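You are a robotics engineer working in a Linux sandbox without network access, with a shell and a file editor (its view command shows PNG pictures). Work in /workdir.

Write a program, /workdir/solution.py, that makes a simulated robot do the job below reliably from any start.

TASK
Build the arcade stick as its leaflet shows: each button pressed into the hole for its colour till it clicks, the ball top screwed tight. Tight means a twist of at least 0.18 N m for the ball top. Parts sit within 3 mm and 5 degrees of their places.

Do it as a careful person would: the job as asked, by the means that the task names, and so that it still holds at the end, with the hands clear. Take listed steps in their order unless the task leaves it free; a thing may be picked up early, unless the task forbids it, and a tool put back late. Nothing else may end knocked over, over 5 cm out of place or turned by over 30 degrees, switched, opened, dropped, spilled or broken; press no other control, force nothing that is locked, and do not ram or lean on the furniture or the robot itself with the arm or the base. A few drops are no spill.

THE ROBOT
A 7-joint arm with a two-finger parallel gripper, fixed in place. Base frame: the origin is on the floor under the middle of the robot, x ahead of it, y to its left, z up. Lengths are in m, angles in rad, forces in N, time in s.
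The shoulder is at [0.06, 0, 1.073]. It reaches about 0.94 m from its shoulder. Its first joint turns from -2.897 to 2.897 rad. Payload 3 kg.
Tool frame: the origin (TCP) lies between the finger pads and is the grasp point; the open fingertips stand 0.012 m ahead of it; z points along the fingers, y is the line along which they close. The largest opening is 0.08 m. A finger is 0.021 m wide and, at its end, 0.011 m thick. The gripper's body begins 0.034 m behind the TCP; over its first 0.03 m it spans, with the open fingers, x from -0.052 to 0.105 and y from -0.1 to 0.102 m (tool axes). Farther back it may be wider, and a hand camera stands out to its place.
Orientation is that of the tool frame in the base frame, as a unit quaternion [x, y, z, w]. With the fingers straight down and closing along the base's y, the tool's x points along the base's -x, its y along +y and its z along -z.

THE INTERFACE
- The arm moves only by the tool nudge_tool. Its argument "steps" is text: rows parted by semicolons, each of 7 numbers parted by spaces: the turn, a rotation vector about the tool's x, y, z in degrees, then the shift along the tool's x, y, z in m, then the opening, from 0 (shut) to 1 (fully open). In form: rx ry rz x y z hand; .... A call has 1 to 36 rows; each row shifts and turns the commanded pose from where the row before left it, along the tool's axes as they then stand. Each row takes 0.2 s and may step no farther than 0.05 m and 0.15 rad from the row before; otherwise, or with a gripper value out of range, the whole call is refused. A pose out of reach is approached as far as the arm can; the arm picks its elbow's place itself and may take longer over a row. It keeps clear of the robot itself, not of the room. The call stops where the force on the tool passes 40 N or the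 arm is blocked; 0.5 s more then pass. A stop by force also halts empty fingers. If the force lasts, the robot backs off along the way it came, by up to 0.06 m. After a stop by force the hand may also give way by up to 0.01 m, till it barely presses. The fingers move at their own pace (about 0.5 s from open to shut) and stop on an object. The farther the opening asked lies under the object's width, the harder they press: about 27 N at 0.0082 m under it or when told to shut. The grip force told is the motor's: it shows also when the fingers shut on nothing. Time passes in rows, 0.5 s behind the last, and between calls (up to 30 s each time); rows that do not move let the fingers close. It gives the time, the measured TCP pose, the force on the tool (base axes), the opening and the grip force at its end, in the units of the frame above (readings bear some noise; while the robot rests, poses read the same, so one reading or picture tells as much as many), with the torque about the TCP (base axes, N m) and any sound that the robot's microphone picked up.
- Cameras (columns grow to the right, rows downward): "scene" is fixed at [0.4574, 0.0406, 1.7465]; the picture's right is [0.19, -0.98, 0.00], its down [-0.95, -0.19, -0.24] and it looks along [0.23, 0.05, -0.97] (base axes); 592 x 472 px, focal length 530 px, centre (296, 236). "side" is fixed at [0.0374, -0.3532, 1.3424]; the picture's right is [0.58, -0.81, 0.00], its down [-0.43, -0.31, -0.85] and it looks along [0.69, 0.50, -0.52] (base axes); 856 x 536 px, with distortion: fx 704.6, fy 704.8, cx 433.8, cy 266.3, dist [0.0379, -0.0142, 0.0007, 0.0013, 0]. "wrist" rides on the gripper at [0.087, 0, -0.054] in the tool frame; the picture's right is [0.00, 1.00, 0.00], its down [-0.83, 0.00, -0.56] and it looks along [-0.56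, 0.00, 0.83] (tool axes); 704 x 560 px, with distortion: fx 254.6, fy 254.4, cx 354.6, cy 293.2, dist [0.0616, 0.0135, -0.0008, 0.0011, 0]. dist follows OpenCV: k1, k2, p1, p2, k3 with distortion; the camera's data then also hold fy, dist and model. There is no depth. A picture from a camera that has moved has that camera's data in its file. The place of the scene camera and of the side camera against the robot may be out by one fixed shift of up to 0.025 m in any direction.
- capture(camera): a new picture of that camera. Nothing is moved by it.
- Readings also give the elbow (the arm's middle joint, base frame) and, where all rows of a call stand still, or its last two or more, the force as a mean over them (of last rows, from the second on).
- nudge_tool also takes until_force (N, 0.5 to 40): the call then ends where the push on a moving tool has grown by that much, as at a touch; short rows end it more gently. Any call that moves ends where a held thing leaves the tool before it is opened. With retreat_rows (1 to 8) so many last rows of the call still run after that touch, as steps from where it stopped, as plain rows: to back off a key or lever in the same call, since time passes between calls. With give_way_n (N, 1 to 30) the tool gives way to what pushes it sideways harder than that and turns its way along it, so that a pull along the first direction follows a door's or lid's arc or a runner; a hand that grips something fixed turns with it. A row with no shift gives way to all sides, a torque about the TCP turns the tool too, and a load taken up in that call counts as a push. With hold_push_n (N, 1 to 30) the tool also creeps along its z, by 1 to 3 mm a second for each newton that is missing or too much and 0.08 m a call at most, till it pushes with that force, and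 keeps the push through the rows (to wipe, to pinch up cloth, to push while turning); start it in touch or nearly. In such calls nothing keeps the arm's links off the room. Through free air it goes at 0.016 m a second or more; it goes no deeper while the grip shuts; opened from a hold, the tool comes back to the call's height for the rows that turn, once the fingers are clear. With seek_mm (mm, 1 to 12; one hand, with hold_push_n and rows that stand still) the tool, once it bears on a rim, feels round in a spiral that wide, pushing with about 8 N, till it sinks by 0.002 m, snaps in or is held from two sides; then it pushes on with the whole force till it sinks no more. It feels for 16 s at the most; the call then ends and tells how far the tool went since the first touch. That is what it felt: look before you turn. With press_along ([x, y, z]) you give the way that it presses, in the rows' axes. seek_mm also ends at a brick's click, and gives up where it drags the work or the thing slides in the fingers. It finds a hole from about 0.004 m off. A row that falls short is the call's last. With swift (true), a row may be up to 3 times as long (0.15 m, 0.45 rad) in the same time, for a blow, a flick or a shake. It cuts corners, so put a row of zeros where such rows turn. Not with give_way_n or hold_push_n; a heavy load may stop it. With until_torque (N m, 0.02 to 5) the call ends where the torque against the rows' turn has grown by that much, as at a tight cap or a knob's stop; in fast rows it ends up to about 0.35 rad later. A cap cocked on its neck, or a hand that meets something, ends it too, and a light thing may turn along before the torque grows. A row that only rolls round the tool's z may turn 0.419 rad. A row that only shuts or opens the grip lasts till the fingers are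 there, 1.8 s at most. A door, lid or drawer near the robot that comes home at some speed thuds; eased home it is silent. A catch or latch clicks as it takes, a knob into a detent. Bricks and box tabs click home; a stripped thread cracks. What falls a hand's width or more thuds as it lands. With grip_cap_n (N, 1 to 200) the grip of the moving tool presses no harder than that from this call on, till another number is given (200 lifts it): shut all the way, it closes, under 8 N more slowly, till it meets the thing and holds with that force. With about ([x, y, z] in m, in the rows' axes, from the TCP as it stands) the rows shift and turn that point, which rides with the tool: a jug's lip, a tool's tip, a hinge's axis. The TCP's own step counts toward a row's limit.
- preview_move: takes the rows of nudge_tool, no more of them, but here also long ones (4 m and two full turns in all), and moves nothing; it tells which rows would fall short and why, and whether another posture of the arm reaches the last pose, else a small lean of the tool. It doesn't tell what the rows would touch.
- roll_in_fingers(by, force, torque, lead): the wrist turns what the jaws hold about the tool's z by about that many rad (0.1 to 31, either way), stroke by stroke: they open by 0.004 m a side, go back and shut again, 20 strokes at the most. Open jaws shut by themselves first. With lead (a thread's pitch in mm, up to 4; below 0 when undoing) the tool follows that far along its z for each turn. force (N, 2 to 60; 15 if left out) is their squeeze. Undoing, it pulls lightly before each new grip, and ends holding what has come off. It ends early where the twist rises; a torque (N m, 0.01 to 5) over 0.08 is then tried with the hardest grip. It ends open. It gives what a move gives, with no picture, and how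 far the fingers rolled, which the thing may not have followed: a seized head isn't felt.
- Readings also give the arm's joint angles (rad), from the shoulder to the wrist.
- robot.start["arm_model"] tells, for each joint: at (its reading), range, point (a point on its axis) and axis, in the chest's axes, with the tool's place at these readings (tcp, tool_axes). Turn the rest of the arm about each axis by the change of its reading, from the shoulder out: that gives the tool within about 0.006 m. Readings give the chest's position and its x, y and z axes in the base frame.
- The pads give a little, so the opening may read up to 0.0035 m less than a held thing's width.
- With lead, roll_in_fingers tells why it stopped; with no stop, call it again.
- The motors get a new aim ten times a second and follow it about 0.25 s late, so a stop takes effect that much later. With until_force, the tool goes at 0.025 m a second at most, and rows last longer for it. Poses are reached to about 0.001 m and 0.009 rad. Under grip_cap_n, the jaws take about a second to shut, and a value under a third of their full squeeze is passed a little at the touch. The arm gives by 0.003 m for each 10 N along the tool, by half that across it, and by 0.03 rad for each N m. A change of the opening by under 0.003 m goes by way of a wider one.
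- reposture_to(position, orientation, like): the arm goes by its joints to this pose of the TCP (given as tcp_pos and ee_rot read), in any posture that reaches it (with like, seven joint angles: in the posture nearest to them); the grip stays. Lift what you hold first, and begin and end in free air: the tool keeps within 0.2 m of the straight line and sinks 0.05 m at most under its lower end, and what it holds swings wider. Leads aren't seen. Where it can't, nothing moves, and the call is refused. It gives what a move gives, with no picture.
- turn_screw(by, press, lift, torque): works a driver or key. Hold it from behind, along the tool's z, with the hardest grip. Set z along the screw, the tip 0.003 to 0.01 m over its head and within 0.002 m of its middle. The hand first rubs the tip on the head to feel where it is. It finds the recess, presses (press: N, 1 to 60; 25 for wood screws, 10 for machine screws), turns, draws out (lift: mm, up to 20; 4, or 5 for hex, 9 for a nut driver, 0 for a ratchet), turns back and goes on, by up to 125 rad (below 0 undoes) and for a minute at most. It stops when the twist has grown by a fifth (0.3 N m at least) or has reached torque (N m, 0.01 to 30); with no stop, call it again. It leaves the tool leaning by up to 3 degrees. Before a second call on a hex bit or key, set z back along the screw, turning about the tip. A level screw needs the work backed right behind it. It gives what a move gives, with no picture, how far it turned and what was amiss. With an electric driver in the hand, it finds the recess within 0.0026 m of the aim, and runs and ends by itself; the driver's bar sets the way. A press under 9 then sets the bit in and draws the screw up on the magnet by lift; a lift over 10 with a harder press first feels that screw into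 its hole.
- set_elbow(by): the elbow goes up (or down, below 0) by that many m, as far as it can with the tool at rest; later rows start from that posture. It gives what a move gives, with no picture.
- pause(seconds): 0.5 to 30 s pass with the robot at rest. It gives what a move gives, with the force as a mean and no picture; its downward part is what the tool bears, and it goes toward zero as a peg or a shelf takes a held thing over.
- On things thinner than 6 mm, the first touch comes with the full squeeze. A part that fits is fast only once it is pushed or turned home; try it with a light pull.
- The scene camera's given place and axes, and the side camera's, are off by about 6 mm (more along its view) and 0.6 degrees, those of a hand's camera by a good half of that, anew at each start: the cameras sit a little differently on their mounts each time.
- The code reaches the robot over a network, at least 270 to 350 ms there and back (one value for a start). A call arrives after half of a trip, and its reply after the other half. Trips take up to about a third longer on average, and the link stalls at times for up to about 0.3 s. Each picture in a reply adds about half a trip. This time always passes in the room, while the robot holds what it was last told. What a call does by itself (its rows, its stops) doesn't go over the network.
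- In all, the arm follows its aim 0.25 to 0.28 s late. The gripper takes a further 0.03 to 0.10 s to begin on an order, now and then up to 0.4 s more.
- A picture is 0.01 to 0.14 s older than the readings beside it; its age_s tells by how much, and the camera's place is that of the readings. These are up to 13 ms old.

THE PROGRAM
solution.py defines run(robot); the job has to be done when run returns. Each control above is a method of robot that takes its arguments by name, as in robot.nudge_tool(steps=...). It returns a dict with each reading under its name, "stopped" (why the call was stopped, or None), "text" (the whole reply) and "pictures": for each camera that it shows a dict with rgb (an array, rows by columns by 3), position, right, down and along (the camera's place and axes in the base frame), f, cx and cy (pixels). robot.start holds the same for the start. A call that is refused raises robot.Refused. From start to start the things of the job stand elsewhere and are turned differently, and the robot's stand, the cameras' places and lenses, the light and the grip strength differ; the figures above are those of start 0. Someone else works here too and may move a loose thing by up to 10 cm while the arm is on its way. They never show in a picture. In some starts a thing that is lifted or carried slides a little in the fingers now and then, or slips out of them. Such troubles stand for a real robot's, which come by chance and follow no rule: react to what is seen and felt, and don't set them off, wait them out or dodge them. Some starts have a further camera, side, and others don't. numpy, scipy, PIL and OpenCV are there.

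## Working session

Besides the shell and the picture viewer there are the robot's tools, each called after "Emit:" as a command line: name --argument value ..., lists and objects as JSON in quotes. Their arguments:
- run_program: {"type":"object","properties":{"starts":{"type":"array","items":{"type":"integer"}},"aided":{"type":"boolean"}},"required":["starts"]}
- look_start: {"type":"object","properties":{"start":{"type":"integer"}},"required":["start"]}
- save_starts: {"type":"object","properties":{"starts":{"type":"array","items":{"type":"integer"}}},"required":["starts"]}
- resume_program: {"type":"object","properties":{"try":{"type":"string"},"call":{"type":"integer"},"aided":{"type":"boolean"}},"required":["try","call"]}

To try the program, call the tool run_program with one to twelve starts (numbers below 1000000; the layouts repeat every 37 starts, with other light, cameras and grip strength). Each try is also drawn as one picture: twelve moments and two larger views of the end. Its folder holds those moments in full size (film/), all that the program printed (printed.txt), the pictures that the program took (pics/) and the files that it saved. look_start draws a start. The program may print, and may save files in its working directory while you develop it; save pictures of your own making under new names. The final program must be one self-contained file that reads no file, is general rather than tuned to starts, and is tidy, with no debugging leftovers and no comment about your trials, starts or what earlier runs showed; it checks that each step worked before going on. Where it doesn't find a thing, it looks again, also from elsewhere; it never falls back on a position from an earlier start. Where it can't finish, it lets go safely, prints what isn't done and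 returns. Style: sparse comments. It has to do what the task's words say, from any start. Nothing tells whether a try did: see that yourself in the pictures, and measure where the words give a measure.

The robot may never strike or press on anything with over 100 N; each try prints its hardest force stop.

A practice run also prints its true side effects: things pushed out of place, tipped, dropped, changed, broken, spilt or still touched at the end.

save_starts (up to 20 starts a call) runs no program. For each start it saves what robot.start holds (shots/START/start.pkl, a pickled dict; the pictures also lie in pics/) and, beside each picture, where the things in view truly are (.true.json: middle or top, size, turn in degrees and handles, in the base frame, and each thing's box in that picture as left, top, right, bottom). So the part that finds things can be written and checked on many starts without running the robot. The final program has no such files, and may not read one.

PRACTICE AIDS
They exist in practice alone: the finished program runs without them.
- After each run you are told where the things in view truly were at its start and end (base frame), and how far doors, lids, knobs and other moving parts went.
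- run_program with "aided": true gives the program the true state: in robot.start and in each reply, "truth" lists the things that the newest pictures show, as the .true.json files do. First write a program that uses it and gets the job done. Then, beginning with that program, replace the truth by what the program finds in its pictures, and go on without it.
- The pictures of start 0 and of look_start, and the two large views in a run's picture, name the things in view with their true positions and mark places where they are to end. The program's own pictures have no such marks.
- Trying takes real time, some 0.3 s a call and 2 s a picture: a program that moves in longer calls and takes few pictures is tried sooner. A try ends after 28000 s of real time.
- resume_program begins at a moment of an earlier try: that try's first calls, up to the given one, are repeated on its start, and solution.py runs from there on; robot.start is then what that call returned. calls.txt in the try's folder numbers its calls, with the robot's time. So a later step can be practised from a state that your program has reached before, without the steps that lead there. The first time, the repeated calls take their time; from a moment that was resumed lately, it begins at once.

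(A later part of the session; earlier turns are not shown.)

```bash
cd /workdir && cat src/c_job.py
```

```text
class Failed(Exception):
    """The job cannot be finished."""


class Setback(Exception):
    """A step went wrong and is to be begun again."""


class Misfit(Setback):
    """A button sits askew in its hole."""


TIGHT = 0.26
CRUISE = 0.14
ROOM_GAPS, DESK_GAP = slice(4), 4  # columns of Scene.gaps
UPRIGHT_REACH = 0.54  # where the upper arm stands upright
WRIST_RADIUS = 0.056
SLOW = 2 * MM  # a row's step where something might be touched
YAWS = np.radians(np.arange(0, 360, 7.5))
PITCHES = np.radians(np.arange(-35, 55, 5))


def upright_pitch(axis):
    """The pitch at which an axis, given in the tool's frame, is most nearly upright."""
    return np.arctan2(axis[..., 0], 0.2 * axis[..., 1] ** 2 - axis[..., 2])


class Builder:
    def __init__(self, robot):
        self.robot, self.arm, self.scene = robot, Arm(robot), Scene()
        self.held = None  # a Part in the tool's frame
        self.held_width, self.heap, self.false_starts = 0.0, None, 0

    # Looking and moving

    def carried(self):
        if self.held is None:
            return None
        return Part(self.held.kind, self.arm.position + self.arm.axes @ self.held.centre, self.arm.axes @ self.held.axis)

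    def look(self):
        return self.scene.prepare(self.arm.capture())

    def observe(self):
        view = self.look()
        view.case_seen = self.scene.update(view, self.carried())
        return view

    def polar(self, bearing, radius, height, spin=0.0, pitch=0.0):
        place = at_height(self.arm.shoulder + radius * about_z(bearing)[:, 0], self.scene.desk + height)
        return poses_of(place, bearing + spin, pitch)

    def hub(self):
        return self.polar(self.arm.bearing(self.scene.case), 0.42, 0.2)

    def gaps(self, poses, gap, but=None):
        return np.concatenate([self.scene.gaps(some[:, None, :3] + hand_points(gap) @ tool_axes(some).transpose(0, 2, 1), but)
                               for some in np.array_split(poses, len(poses) // 200 + 1)])

    def routes(self, goals, by_hub):
        """Waypoints to each goal: up, across (turning at the hub if asked) and down."""
        here, cruise = np.tile(self.arm.pose, (len(goals), 1)), self.scene.desk + CRUISE
        up, over = (at_height(poses, np.maximum(poses[:, 2], cruise)) for poses in (here, goals))
        if not by_hub:
            there = self.is_over(goals)
            up[there], over[there] = here[there], at_height(goals[there], here[0, 2])
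            return np.stack([here, up, over, goals], 1)
        hub = self.hub()
        turns = [poses_of(hub[:3], poses[:, 3] - self.arm.bearing(poses) + hub[3], *poses.T[4:]) for poses in (here, goals)]
        return np.stack([here, up, *turns, over, goals], 1)

    def plan(self, goals, costs, gap, but=None, wanted=8 * MM, margin_cut=0.0):
        """The cheapest goal that the arm can get to without touching anything: its index and its route."""
        goals = self.arm.unwound(goals)
        gaps = self.gaps(goals, gap, but)
        gaps[:, ROOM_GAPS] += margin_cut
        costs = costs + (np.clip(1 - gaps / wanted, 0, 1) ** 2).sum(1)
        costs = costs + 0.08 * np.abs(goals[:, 3] - self.arm.bearing(goals) + self.arm.joints[6])
        order, least, best = [i for i in np.argsort(costs) if gaps[i].min() > 0], np.inf, None
        while order and least > costs[order[0]] + 0.4:
            batch, order, options = order[:60], order[60:], []
            for by_hub in (False, True):
                routes = self.routes(goals[batch], by_hub)
                counts = (3, 8, 16, 8, 4) if by_hub else (3, 24, 4)
                paths = np.concatenate([np.linspace(routes[:, k], routes[:, k + 1], n + 1, axis=1)[:, 1:]
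                                        for k, n in enumerate(counts)], 1)
                able, balls, bend = self.arm.foresee(paths, counts[0])
                room = np.min(self.scene.room_gaps(balls)[::3], (0, 3)) - WRIST_RADIUS
                room[:, -1] = self.scene.gaps(balls[:, -1]).min(1) + 5 * MM - WRIST_RADIUS
                able &= room.min(1) > min(8 * MM, room[:, 0].max())
                strain = 0.15 * by_hub + np.clip(1 - room[:, -1] / 0.03, 0, 1) ** 2 + 2 * np.clip(1 - bend / 0.5, 0, 1) ** 2
                options += [(costs[batch[k]] + strain[k], batch[k], routes[k], paths[k, 2:-3]) for k in np.flatnonzero(able)]
            for cost, index, route, path in sorted(options, key=lambda option: option[0]):
                if cost < least:
                    across = self.gaps(path, max(gap, self.arm.width)).min(1)
                    if across.min() > min(across[0], across[-1], 6 * MM) - MM:
                        least, best = cost, (index, route)
        if best is None:
            raise Setback("no free way")
        return best

    def move(self, *waypoints, **options):
        """Moves through free air."""
        stopped = self.arm.move(*waypoints, **options)
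        self.check_hold()
        if stopped:
            raise Setback(stopped)

    def feel(self, goal, step=SLOW, force=4.0):
        """Goes sideways, then slowly up or down to a pose, and tells whether something was touched on the way."""
        slope = np.cross(tool_axes(goal)[:, 1], -about_z(goal[3])[:, 0])  # a rolled hand comes in aslant
        start = goal + np.pad(slope / slope[2], (0, 3)) * (self.arm.position[2] - goal[2])
        stopped = self.arm.move(start, goal, step=step, until_force=force)
        self.check_hold()
        return bool(stopped)

    def check_hold(self):
        if self.held and self.arm.width < 0.5 * self.held_width:
            self.scene.lose(self.held.kind)
            self.held = None
            raise Setback("the part slipped out of the fingers")

    def travel(self, goals, costs=0.0):
        _, route = self.plan(np.atleast_2d(goals), costs, self.arm.width, wanted=30 * MM)
        self.move(*route[1:])

    def is_over(self, goals):
        change = goals - self.arm.pose
        return (np.linalg.norm(change[..., :2], axis=-1) < 10 * MM) & (np.abs(wrap(change[..., 3:])).max(-1) < 0.04)

    def yaws(self):
        """The yaws to choose from, and a bonus for keeping the present one."""
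        across = self.scene.walls[0][0]
        yaws = np.append(YAWS + np.arctan2(across[1], across[0]), self.arm.pose[3])
        bonus = np.append(np.zeros(len(YAWS)), -0.3)
        if self.held and self.held.kind == "ball":
            spin = wrap(yaws - self.arm.bearing(to_world(self.scene.case, SHAFT)) - 2.6)
            return yaws[np.abs(spin) < 0.7], bonus[np.abs(spin) < 0.7]
        return yaws, bonus

    def rise(self):
        self.arm.move(at_height(self.arm.pose, max(self.arm.position[2], self.scene.desk + CRUISE)), step=0.015)

    def regroup(self, twist=0.0):
        """Takes the hand into the open and sets the elbow anew."""
        perch = self.polar(self.arm.bearing(self.scene.case), UPRIGHT_REACH, 0.3)
        try:
            self.travel(perch)
        except Setback:
            self.rise()
            self.arm.move(self.routes(perch[None], True)[0, 2], perch)
        self.arm.set_twist(twist)

    # Surveying

    def find_case(self):
        scene, camera = self.scene, self.robot.start["pictures"]["scene"]
        middle = self.arm.bearing(camera["position"] + camera["along"] * (scene.desk - camera["position"][2])
                                  / camera["along"][2])
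        for turn in np.radians([0, -30, 30, -65, 65]):
            self.swing_to(middle + turn)
            view = self.look()
            scene.take_white(view)
            case, share, _ = scene.search_case(scene.prepare(view), view.hand, (0, 1, 2, 3))
            if share > 0.6:
                scene.case, scene.desk = case, case[2] - CASE_HEIGHT
                return
        raise Failed("the case is nowhere to be seen")

    def swing_to(self, bearing):
        """Goes round the robot to a place high over the desk."""
        arm, here = self.arm, self.arm.pose
        start = arm.bearing(here)
        ends = [start, distance(here, arm.shoulder), here[2] - self.scene.desk, here[3] - start, here[4]], [bearing, 0.36, 0.44, 0, 0]
        way = [self.polar(*place) for place in np.linspace(*ends, 7)[1:]]
        if arm.move(*way):
            arm.reposture(way[-1], arm.joints[2])
        if arm.is_twisted():
            arm.move(self.polar(bearing, UPRIGHT_REACH, 0.4))
            arm.set_twist(0.0)
            arm.move(way[-1])

    def calibrate(self):
        """Looks at the panel with the hand turned and pitched, which shows how the camera really sits."""
        scene, views, traced = self.scene, [], []
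        shots = [(0, 0, 0.30), (0, 0, 0.20), (0, 30, 0.19), (90, 0, 0.17), (170, 0, 0.17), (170, -25, 0.19), (90, 15, 0.2)]
        for spin, pitch, height in shots * 4:
            radius = max(distance(scene.case, self.arm.shoulder), 0.41)
            pose = self.polar(self.arm.bearing(scene.case), radius, height, *np.radians([spin, pitch]))
            pose[:2] -= 0.02 * tool_axes(pose)[:2, 0]
            self.arm.move(pose)
            view = self.look()
            case, share, edges = scene.search_case(view, view.hand, (0, 1, 2, 3))
            if share < 0.6:
                continue
            if distance(case, scene.case) > 0.02 or abs(wrap(case[3] - scene.case[3])) > 0.04:
                views, traced = [], []
            scene.case = case
            scene.take_white(view)
            views, traced = views[1 - len(shots):] + [view], traced[1 - len(shots):] + [edges]
            if len(views) == len(shots) and scene.calibrate(views, traced):
                return
        raise Failed("the camera could not be calibrated on the case")

    def survey(self):
        """Maps the desk from high up, then looks it over from nearer."""
        scene, views = self.scene, []
        bearing = self.arm.bearing(scene.case)
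        self.arm.move(at_height(self.arm.pose, scene.desk + 0.3))
        for turn in np.radians([-25, 0, 25]):
            self.swing_to(bearing + turn)
            views.append(self.look())
        self.arm.move(at_height(poses_of(scene.case[:3], bearing), scene.desk + 0.32))
        views.append(self.look())
        for view in views:
            scene.locate_case(view)
            scene.locate_stand(view)
            scene.gather(view)
        if not scene.map_desk(self.arm.shoulder):
            raise Failed("the desk could not be made out")
        for view in views:
            scene.update(view)
        self.heap = np.median([part.centre for part in scene.loose if part.kind in COLOURS] or [scene.case[:3]], 0)
        for _ in self.tour(0.15, 0.0, 0.33, over_case=False):
            pass

    def tour(self, spread, spin, extent, over_case=True):
        """Looks over the desk round the parts, and yields after each picture."""
        scene = self.scene
        points = scene.grid.points[::4, ::4].reshape(-1, 3)
        reach, away = (np.linalg.norm(points[:, :2] - place[:2], axis=1) for place in (self.arm.shoulder, self.heap))
        covered = np.min([scene.grid.read(image, points) for image in (scene.to_mat, scene.to_sheet, -scene.off_desk)], 0)
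        beside_case = box_distance(to_local(scene.case, points), CASE_HALF) > 0
        unseen = points[(covered > 0.015) & (reach < 0.9) & (away < extent) & (beside_case | over_case)]
        while len(unseen):
            near = np.linalg.norm(unseen[:, None] - unseen, axis=2) < spread
            best = np.argmax(near.sum(1) / (0.2 + np.linalg.norm(unseen - self.heap, axis=1)))
            target, unseen = unseen[near[best]].mean(0), unseen[~near[best]]
            view = near[best].sum() > 15 and self.view_from_above(target, spread + 0.07, spin)
            if view:
                scene.gather(view)
                scene.map_desk(self.arm.shoulder)
                yield view

    def find(self, kind):
        """The loose parts of a kind that have been seen from two sides, the nearest first."""
        tours = chain(self.tour(0.13, 0.0, 0.45), self.tour(0.12, np.pi, 0.45), self.tour(0.15, np.pi / 2, 0.8))
        tried = []
        while True:
            def tries(part):
                return sum(distance(part.centre, place) < 0.06 for place in tried)

            parts = [part for part in self.scene.loose if part.kind == kind and (part.confirmed or tries(part) < 3)]
            parts = [part for part in parts if part.panel] or sorted(parts, key=lambda part: -part.match)
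            parts = sorted(parts[:self.scene.count_loose(kind)], key=lambda part: distance(part.centre, self.arm.position))
            if any(part.confirmed for part in parts):
                return [part for part in parts if part.confirmed]
            if parts:
                self.view_from_above(parts[0].centre, 0.2, tries(parts[0]) * np.pi / 2)
                tried.append(parts[0].centre)
            elif next(tours, None) is None:
                raise Failed(f"no {kind} part can be found")

    def view_from_above(self, target, height, spin, pitched=True):
        offsets = np.r_[[[0, 0]], 0.06 * circle(6), 0.12 * circle(8)]
        choices = lattice(np.arange(len(offsets)), np.radians([-60, 0, 60, 120, 180]), np.radians([0, 30]))
        shift = offsets[choices[:, 0].astype(int)]
        goals = poses_of(np.c_[target[:2] + shift, np.full(len(shift), self.scene.desk + height)],
                         self.arm.bearing(target) + choices[:, 1], choices[:, 2])
        try:
            self.travel(goals, 10 * np.linalg.norm(shift, axis=1) + 0.4 * np.abs(choices[:, 1] - spin)
                        + np.abs(choices[:, 2] - pitched * spin / 6))
        except Setback:
            return None
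        return self.observe()

    def look_at_case(self):
        for height in (0.24, 0.36):
            view = self.view_from_above(self.scene.case[:3], height, 0.0)
            if view and view.case_seen:
                return view
        return None

    # Picking and placing

    def grasps(self, part, skew, gap, off_middle, rolls):
        """Tool poses that grip a part, their costs, and the part's axis as each takes it. A lying part that is
        taken askew turns in the fingers, till they hold it by its sides or by its ends."""
        shape, (yaws, bonus) = part.shape, self.yaws()
        if part.kind == "ball":
            part = replace(part, axis=self.scene.ball_axis)
        axes = np.tile(part.axis, (len(yaws), 1))
        if not part.stands:
            squares = np.arctan2(part.axis[1], part.axis[0]) + np.array([0, np.pi])
            skews = np.array([skew, skew, -skew, -skew])
            turned = Rotation.from_rotvec(np.outer(wrap(4 * skews) / 4, UP)).apply(part.axis)
            any_way = slice(None if part.kind == "ball" or part.axis[2] < -0.9 else 0)
            yaws, bonus = np.r_[np.tile(squares, 2) + skews, yaws[any_way]], np.r_[np.zeros(4), bonus[any_way]]
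            axes = np.r_[turned, axes[any_way]]
        ends = [1, -1] if part.kind == "sleeve" and not part.stands else [1]
        which, pitch, roll, end, rise = lattice(np.arange(len(yaws)), PITCHES, rolls, ends, [0, 8 * MM][:1 + bool(part.panel)]).T
< truncated lines 304-430 >
...rt.blur = arm.gap, 4 * MM
        arm.grip(0.0)
        awkward = part.panel or abs(arm.pose[5]) > 0.08 or (part.stands and distance(part.centre, arm.position) > 4 * MM)
        if part.stands and kind != "ball":
            axis = unit(axis - (axis @ arm.axes[:, 1]) * arm.axes[:, 1])
        narrower = np.ptp(part.shape.at(0, axis) @ arm.axes[:, 1]) - 1.2 * MM - arm.width
        if kind in BUTTONS and kind in scene.may_lie and part.stands and 3 * MM < narrower < 5 * MM:
            axis = -axis  # gripped by its body, so it stands on its head
        elif arm.width < 9 * MM if part.panel else abs(narrower) > 2.2 * MM:
            arm.grip(gap)
            scene.lose(kind)
            raise Setback("the fingers missed the part")
        scene.loose.remove(part)
        self.held = Part(kind, (part.centre - arm.position) @ arm.axes * [1, 0, 1], axis @ arm.axes)
        self.held_width = arm.width
        if part.panel and self.feel(raised(arm.pose, 0.02), MM, 6.0):
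            self.let_go(gap)
            raise Setback("the part is wedged")
        self.move(at_height(arm.pose, scene.desk + CRUISE))
        return axis[2] > 0.95 and not awkward

    def pick_upright(self, kind, straight=False):
        """Picks a part up; one that lies is first stood up, and one that needs it is taken again from straight above."""
        for _ in range(8):
            stood = self.pick(kind)
            if stood and (not straight or abs(upright_pitch(self.held.axis)) < 0.03):
                return
            self.set_down()
            if kind == "ball" and self.scene.ball_axis[2] < 1:
                self.inspect_ball()
        raise Setback("the part cannot be stood up")

    def let_go(self, gap):
        self.held = None
        self.arm.grip(gap)

    def holding_at(self, centres, yaws, pitch):
        """Tool poses that bring the held part's centre to these places."""
        poses = poses_of(centres, yaws, pitch)
        poses[:, :3] -= tool_axes(poses) @ self.held.centre
        return poses

    def room_at(self, spots, but=None):
        """The room round places on the desk, and how awkward each is for the hand."""
        scene = self.scene
        reach = np.linalg.norm(spots[:, :2] - self.arm.shoulder[:2], axis=1)
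        room = np.delete(scene.gaps(spots[:, None], but), DESK_GAP, 1)
        room = np.c_[room, -scene.grid.read(scene.off_desk, spots)]
        return room.min(1), 80 * (np.clip(0.13 - room, 0, 1) ** 2).sum(1) + 6 * np.clip(np.abs(reach - 0.48) - 0.1, 0, 1)

    def free_spots(self):
        """Some places on the desk with room all round, and their costs."""
        spots = self.scene.grid.points[::4, ::4].reshape(-1, 3)
        room, costs = self.room_at(spots)
        costs += 0.2 * np.linalg.norm(spots[:, :2] - self.arm.position[:2], axis=1) + 10 * (room < 0.03)
        best = []
        for i in np.argsort(costs):
            if len(best) < 8 and all(distance(spots[i], spots[other]) > 0.045 for other in best):
                best.append(i)
        return spots[best], costs[best]

    def set_down(self):
        """Puts the held part on a free piece of desk, as upright as the hand allows."""
        arm, scene, part = self.arm, self.scene, self.held
        gap, wanted = self.held_width + 8 * MM, upright_pitch(part.axis)
        if part.kind != "ball" and not PITCHES[0] - 0.25 < wanted < PITCHES[-1] + 0.25:
            wanted -= np.copysign(np.pi / 2, wanted)  # lay it down, as it would only topple
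        pitches = np.append(PITCHES, np.clip(wanted, PITCHES[0], PITCHES[-1]))
        for stage in range(6):
            spots, costs = self.free_spots()
            spot, yaw, pitch = lattice(np.arange(len(spots)), np.append(YAWS[::2], arm.pose[3]), pitches).T
            spot = spot.astype(int)
            goals = self.holding_at(spots[spot], yaw, pitch)
            goals[:, 2] -= ((part.points - part.centre) @ tool_axes(goals)[:, 2].T).min(0)
            costs = costs[spot] + 3 * np.abs(pitch - wanted) + 0.5 * (np.linalg.norm(goals[:, :2] - arm.position[:2], axis=1) > 0.005)
            _, route = self.plan(goals, costs, gap)
            if stage and self.is_over(route[-1]):
                break
            self.move(*route[1:-1])
            self.observe()
        if not self.feel(raised(route[-1], 6 * MM)):
            self.feel(raised(route[-1], -2 * MM), 0.6 * MM, 2.0)
        placed = self.carried()
        placed.axis = UP if placed.axis[2] > 0.9 else placed.axis
        if part.kind == "ball":
            scene.ball_axis, scene.ball_evidence, placed.axis = placed.axis, 0.3, UP
        placed.confirmed, placed.sight = placed.stands, UP
        scene.loose.append(placed)
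        self.let_go(gap)
        self.move(raised(arm.pose, 0.03), step=0.01)
        self.observe()

    def inspect_ball(self):
        """Looks at the ball from low down, on one side after another, till its hole shows clearly."""
        scene, pitches = self.scene, np.radians([-30, -25, -20, -10, 0])
        for yaw in np.arctan2(scene.ball_axis[1], scene.ball_axis[0]) + np.radians([0, 60, 120, 180, 240, 300]):
            if scene.ball_evidence > 0.4:
                break
            ball = self.find("ball")[0]
            goals = poses_of(ball.centre + 8 * MM * UP, yaw, pitches)
            try:
                _, route = self.plan(goals, 4 * pitches, 0.08, ball)
            except Setback:
                continue
            self.arm.gap = 0.08
            self.move(*route[1:-1])
            self.observe()
            if any(part.kind == "ball" and distance(part.centre, ball.centre) < 8 * MM for part in scene.loose):
                self.feel(route[-1])
                scene.follow_ball(self.look(), ball)

    def line_up(self, local, entry, heights):
        """Brings the held part over a place of the case, its underside just over the entry height. Gives the
        pose at which the underside would be level with the panel, and the least of the heights that is free."""
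        arm, scene, stage = self.arm, self.scene, 0
        for _ in range(10):
            yaws, bonus = self.yaws()
            which, height = lattice(np.arange(len(yaws)), heights).T
            which = which.astype(int)
            centres = to_world(scene.case, local) + (height[:, None] + self.held.shape.height / 2) * UP
            index, route = self.plan(self.holding_at(centres, yaws[which], upright_pitch(self.held.axis)),
                                     bonus[which] + 150 * (height - min(heights)), self.held_width + 6 * MM)
            level = raised(route[-1], -height[index])
            if not self.is_over(level) or stage == 0:
                self.move(*route[1:-1])
                stage = 1
            elif stage == 1 or distance(arm.position, level) > 3 * MM:
                if self.feel(raised(level, entry + 9 * MM)):
                    raise Setback("something is in the way")
                stage = 2
            else:
                return level, height[index]
            if not self.observe().case_seen:
                if stage == 1:
                    self.look_at_case()
                stage = 0
        raise Setback("the case cannot be made out")

    def seek(self):
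        """Feels for the way in with the held part, and pushes it lightly down."""
        self.arm.nudge([[0] * 6] * 2, hold_push_n=3, seek_mm=5, press_along=(-UP @ self.arm.axes).tolist())
        self.check_hold()

    def insert(self, local, entry, lip, heights):
        """Lowers the held part past the lip on which it could catch, and lets it go."""
        arm = self.arm
        for _ in range(3):
            level, lowest = self.line_up(local, entry, heights)
            if self.feel(raised(level, lowest), MM, 2.5):
                self.seek()
            if arm.position[2] - level[2] < max(lip - 3 * MM, lowest + 1.5 * MM):
                self.let_go(self.held_width + 6 * MM)
                self.move(raised(arm.pose, 0.02), step=0.01)
                return
            self.move(raised(level, entry + 9 * MM), step=0.005)
        raise Setback("the part does not go in")

    def press_home(self, hole):
        """Presses a button with the shut fingers till it clicks."""
        arm, scene = self.arm, self.scene
        top = to_world(scene.case, HOLES[hole]) + (SHAPES["teal"].height - BUTTON_DEPTH + 12 * MM) * UP
        yaws, bonus = self.yaws()
        _, route = self.plan(poses_of(top + 4 * MM * UP, yaws), bonus, 0.0)
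        goal, arm.gap = raised(route[-1], -4 * MM), 0.0
        self.move(*route[1:-1], raised(goal, 0.02))
        for force in (4, 10, 18, 26):
            touched = "snap" in arm.heard or self.feel(raised(goal, -0.01), MM, force)
            proud = arm.position[2] - goal[2]
            if "snap" in arm.heard or not touched or proud > 7 * MM:
                break
            self.move(raised(arm.pose, 5 * MM))
        self.move(raised(goal, 0.03))
        if "snap" not in arm.heard and abs(proud) > 1.5 * MM:  # flush under the hardest press, it had clicked before
            raise Misfit("the button does not click")

    def start_thread(self):
        """Sets the ball on the shaft and turns it till a light pull shows that the thread has taken."""
        arm = self.arm
        for _ in range(2):
            level, _ = self.line_up(SHAFT, SHAFT_HEIGHT, [SHAFT_HEIGHT - 10 * MM])
            if not self.feel(raised(level, SHAFT_HEIGHT - 9 * MM), 0.6 * MM, 2.0):
                raise Setback("the ball does not meet the shaft")
            self.seek()
            self.look()
            if arm.position[2] - level[2] < SHAFT_HEIGHT - 2.5 * MM:
                turns = np.linspace(0, -3.0, 16)[1:]
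                arm.follow(self.holding_at(self.carried().centre, arm.pose[3] + turns, arm.pose[4]), hold_push_n=4)
                self.check_hold()
                top = arm.position[2]
                if self.feel(raised(arm.pose, 5 * MM), 0.5 * MM, 3.0):
                    self.move(at_height(arm.pose, top))
                    return True
            self.move(raised(arm.pose, 0.015), step=0.005)
        return False

    def tighten(self):
        """Screws the ball down till the twist reaches TIGHT."""
        arm = self.arm
        if not self.held:
            yaws, bonus = self.yaws()
            centre = to_world(self.scene.case, STEPS[-1][1]) + 5 * MM * UP
            _, route = self.plan(poses_of(centre, yaws), bonus, 0.05)
            arm.gap = 0.05
            self.move(*route[1:-1])
            if self.feel(route[-1]):
                raise Setback("the fingers met something")
        self.held = None
        for _ in range(4):
            stopped = arm.read(self.robot.roll_in_fingers(by=20, force=20, torque=TIGHT, lead=1.0))
            if stopped:
                break
        arm.grip(0.05)
        self.move(raised(arm.pose, 0.06), step=0.01)
        if "torque asked for" not in (stopped or ""):
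            raise Setback(stopped or "the ball does not get tight")

    def bring(self, step):
        kind = STEPS[step][0]
        self.pick_upright(kind, straight=kind == "ball")
        self.arm.heard = ""
        if kind in BUTTONS:
            self.insert(HOLES[step], 0.0, 0.0, np.array([-11, -9, -7, -5, -3.5]) * MM)
        elif kind == "sleeve":
            self.insert(SHAFT, SHAFT_HEIGHT, 25 * MM, np.array([4]) * MM)
        elif kind == "washer":
            self.insert(SHAFT, SHAFT_HEIGHT, 28 * MM, np.array([8, 10, 12, 15, 18]) * MM)
        elif not self.start_thread():
            self.set_down()
            self.false_starts += 1
            self.scene.ball_evidence = 0.25 / self.false_starts  # a wrong guess, too, turns the hole into view
            self.inspect_ball()
            raise Setback("the thread does not take")

    def is_in_place(self, step):
        """Looks for a step's part on the case, if need be from several sides."""
        for spin in (0.0, np.pi / 2, np.pi):
            view = self.view_from_above(to_world(self.scene.case, STEPS[step][1]), 0.19, spin)
            if view and view.case_seen and self.scene.shows_in_place(view, step):
                return True
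        return False

    def has_strayed(self, step, misfit):
        """Looks for a step's part on the case but off its place, and notes it to be picked."""
        scene, (kind, local) = self.scene, STEPS[step]
        views = [self.view_from_above(scene.case[:3], 0.21, spin, False) for spin in np.radians([-60, 60, 180])]
        scene.loose = [part for part in scene.loose if not part.panel]
        stray = sum(map(bool, views)) > 1 and scene.find_stray(list(filter(None, views)), kind)
        leeway = 0 if misfit else 14 * MM if kind == "ball" else 6 * MM
        if not stray or np.linalg.norm(stray.centre - to_world(scene.case, local)) < leeway:
            return False
        scene.loose = [part for part in scene.loose if distance(part.centre, stray.centre) > 0.02] + [stray]
        scene.lose(kind)
        return True

    def fit(self, step):
        """Does one step of the leaflet. After a setback the part may be on the case already."""
        kind, reason = STEPS[step][0], None
        for _ in range(8):
            try:
                if reason:
                    self.recover()
                if not reason or self.has_strayed(step, isinstance(reason, Misfit)) or not self.is_in_place(step):
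                    self.bring(step)
                if kind in BUTTONS:
                    return self.press_home(step)
                if kind == "ball":
                    self.tighten()
                if self.is_in_place(step):
                    return None
                raise Setback("the part is not seen in its place")
            except Setback as setback:
                reason = setback
        raise Failed(reason)

    def recover(self):
        self.rise()
        self.check_hold()
        self.observe()
        self.regroup()
        self.look_at_case()
        if self.held:
            self.set_down()

    def build(self):
        self.find_case()
        self.calibrate()
        self.survey()
        while self.scene.done < len(STEPS):
            self.fit(self.scene.done)
            self.scene.done += 1

    def withdraw(self):
        """Puts down what the hand holds and takes the hand clear."""
        self.rise()
        if self.held:
            try:
                self.set_down()
            except Setback:
                self.arm.move(at_height(self.arm.pose, self.scene.desk), step=MM, until_force=3)
                self.let_go(self.held_width + 8 * MM)
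            self.rise()


def run(robot):
    builder = Builder(robot)
    try:
        builder.build()
        print("The arcade stick is built.")
    except (Failed, Setback, robot.Refused) as trouble:
        print(f"Stopped: {trouble}.")
        print("Not done:", ", ".join(kind + " button" * (kind in BUTTONS) for kind, _ in STEPS[builder.scene.done:]))
        builder.withdraw()
```

```bash
cd /workdir && sed -n 300,432p src/c_job.py
```

```text
            yaws, bonus = np.r_[np.tile(squares, 2) + skews, yaws[any_way]], np.r_[np.zeros(4), bonus[any_way]]
            axes = np.r_[turned, axes[any_way]]
        ends = [1, -1] if part.kind == "sleeve" and not part.stands else [1]
        which, pitch, roll, end, rise = lattice(np.arange(len(yaws)), PITCHES, rolls, ends, [0, 8 * MM][:1 + bool(part.panel)]).T
        which = which.astype(int)
        poses, axes = poses_of(part.centre, yaws[which], pitch, roll), end[:, None] * axes[which]
        costs = bonus[which] - 0.3 * self.is_over(poses) + 3 * np.abs(roll) + 200 * rise
        if part.stands:
            poses[:, 2] += shape.grip_height - shape.height / 2 - 0.015 * np.abs(roll)
        elif part.kind != "ball" and not skew:
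            poses[:, :3] += axes * 6.5 * MM
        fingertips = np.abs(tool_axes(poses)[:, 2]) @ [10.5 * MM, gap / 2 + 11 * MM, 12 * MM]
        poses[:, 2] = np.maximum(poses[:, 2], self.scene.floor_under(part.centre) + fingertips + 2.5 * MM) + rise
        if part.stands and not part.panel:
            waist = part.centre + (shape.grip_height - 7 * MM - shape.height / 2) * UP
            ahead = np.c_[np.cos(poses[:, 3]), np.sin(poses[:, 3]), 0 * pitch]
            poses[:, :3] += off_middle * np.sign(pitch.round(3))[:, None] * ahead
            poses[:, :3] += ((poses[:, 2] - waist[2]) * np.tan(roll))[:, None] * np.cross(UP, ahead)
            beyond = ((waist - poses[:, :3]) * tool_axes(poses)[..., 2]).sum(1) + shape.radius * np.abs(np.sin(roll))
            costs += 400 * (roll != 0) * np.maximum(beyond - 9 * MM, 0)  # the upper finger has to get past the rim
        if part.stands or skew:
            return poses, costs + 1.2 * np.abs(pitch) + 1.5 * (part.kind in ("ball", "washer")) * (np.abs(pitch) > 0.03), axes
        held = np.einsum("ni,nij->nj", axes, tool_axes(poses))
        righted = poses_of(part.centre, yaws[which], np.clip(upright_pitch(held), PITCHES[1], PITCHES[-2]))
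        lean = np.arccos(np.clip((tool_axes(righted)[:, 2] * held).sum(1), -1, 1))
        return poses, costs + 0.3 * np.abs(pitch) + 3 * lean, axes

    def plan_grasp(self, parts):
        """The first of the parts that can be got at, its axis as it is taken, the opening and the route.
        In a tight corner the part is taken off its middle, and the hand may roll."""
        leeways = [(11 * MM, 0, 0, [0]), (7 * MM, 0, 0, [0]), (7 * MM, 3 * MM, 5 * MM, [0]),
                   (8 * MM, 3 * MM, 0, np.radians([-20, -15, -8, 8, 15, 20]))]
        for skew, (slack, cut, off_middle, rolls), part in product(np.radians([0, 90, 15, 75, 30, 60]), leeways, parts):
            if skew and (part.stands or part.kind == "ball") or any(rolls) and (part.kind == "washer" or not part.stands):
                continue
            gap = 2 * part.shape.radius * np.cos(skew) + part.shape.height * np.sin(skew) + slack + 4 * MM * bool(part.panel)
            goals, costs, axes = self.grasps(part, skew, gap, off_middle, rolls)
            try:
                index, route = self.plan(goals, costs, gap, part, margin_cut=cut)
            except Setback:
                continue
            return part, axes[index], gap, route
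        return None

    def work_for_grasp(self, kind):
        """Where there is no grasp: looks again, tries other postures, and at last makes room."""
        scene = self.scene
        self.view_from_above(self.find(kind)[0].centre, 0.2, 0.0)
        for twist in (-0.7, 0.7, 0.0):
            if self.plan_grasp(self.find(kind)):
                return
            self.regroup(twist)
        parts = self.find(kind)
        if self.plan_grasp(parts):
            return
        loose, scene.loose = scene.loose, parts[:1]
        crowded, scene.loose = self.plan_grasp(parts[:1]), loose
        near = sorted(loose, key=lambda other: distance(other.centre, parts[0].centre))[:4 if crowded else 1]
        if not any(self.drag(part) for part in near if part.confirmed):
            raise Setback("the part is out of reach")

    def drag(self, part):
        """Draws a part towards more room with the shut fingertips on its top. Tells whether there was a way to."""
        arm, (yaws, _) = self.arm, self.yaws()
        yaw, pitch = lattice(yaws, PITCHES).T
        goals = poses_of(at_height(part.centre, part.points[:, 2].max() + 3 * MM), yaw, pitch)
        lowest_edge = np.c_[-np.clip(pitch / 0.35, -1, 1) * 10.5 * MM, 0 * pitch, 0 * pitch + 12 * MM]
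        goals[:, :3] -= np.einsum("nij,nj->ni", tool_axes(goals), lowest_edge)
        try:
            _, route = self.plan(goals, 4 * np.abs(pitch), 0.0, part, margin_cut=2 * MM)
        except Setback:
            return False
        shifts = np.pad(np.r_[0.03 * circle(16), 0.05 * circle(16)], ((0, 0), (0, 4)))
        ways = np.linspace(0, 1, 6)[:, None, None] * shifts
        room, costs = self.room_at((at_height(part.centre, self.scene.desk) + ways[..., :3]).reshape(-1, 3), part)
        room = room.reshape(6, -1)
        hand = self.gaps((route[-1] + ways).reshape(-1, 6), 0.0, part).reshape(6, len(shifts), -1).min((0, 2))
        free = (hand > -2 * MM) & (room.min(0) > np.minimum(room[0] - MM, part.shape.radius + 8 * MM))
        if part.kind == "washer" or not free.any():
            return False
        shift = shifts[np.argmin(costs[-len(shifts):] + 100 * ~free)]
        arm.gap = 0.0
        self.move(*route[1:-1])
        self.observe()
        if any(other.kind == part.kind and distance(other.centre, part.centre) < 5 * MM for other in self.scene.loose):
            if not self.feel(raised(route[-1], 3 * MM)) and self.feel(raised(route[-1], -7 * MM), 0.5 * MM, 1.5):
                arm.move(arm.pose + shift, step=1.5 * MM, hold_push_n=3, press_along=(-UP @ arm.axes).tolist())
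            self.rise()
            self.scene.lose(part.kind)
            self.observe()
        return True

    def close_in(self, kind):
        """Brings the open fingers round a part, looking again at each stage."""
        arm, scene, stage, case_checked, efforts = self.arm, self.scene, 0, False, 0
        for _ in range(16):
            grasp = self.plan_grasp(self.find(kind))
            if grasp is None:
                if efforts == 4:
                    raise Setback("the part is out of reach")
                self.work_for_grasp(kind)
                stage, efforts = 0, efforts + 1
                continue
            part, axis, arm.gap, route = grasp
            goal = route[-1]
            if scene.case_in_doubt and stage and not case_checked:
                stage, case_checked = 0, self.look_at_case()
                continue
            if not self.is_over(goal) or stage == 0:
                self.move(*route[1:-1])
                stage = 1
            elif stage == 1 or distance(arm.position, goal) > 4 * MM:
                if self.feel(raised(goal, 0.03)):
                    raise Setback("something is in the way")
                stage = 2
            elif self.feel(goal, 1.5 * MM) and arm.position[2] > goal[2] + 4 * MM:
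                raise Setback("the fingers met something")
            else:
                return part, axis
            self.observe()
        raise Setback("the part does not stay in place")

    def pick(self, kind):
        """Lifts a part, and tells whether it is held upright and by its middle."""
        arm, scene = self.arm, self.scene
        if arm.is_twisted():
            self.regroup()
        part, axis = self.close_in(kind)
        if part.panel or part.centre[2] < scene.floor_under(part.centre) + 3 * MM:
            self.feel(at_height(arm.pose, part.centre[2]), 0.4 * MM, 2.0)
        gap, part.blur = arm.gap, 4 * MM
        arm.grip(0.0)
        awkward = part.panel or abs(arm.pose[5]) > 0.08 or (part.stands and distance(part.centre, arm.position) > 4 * MM)
```

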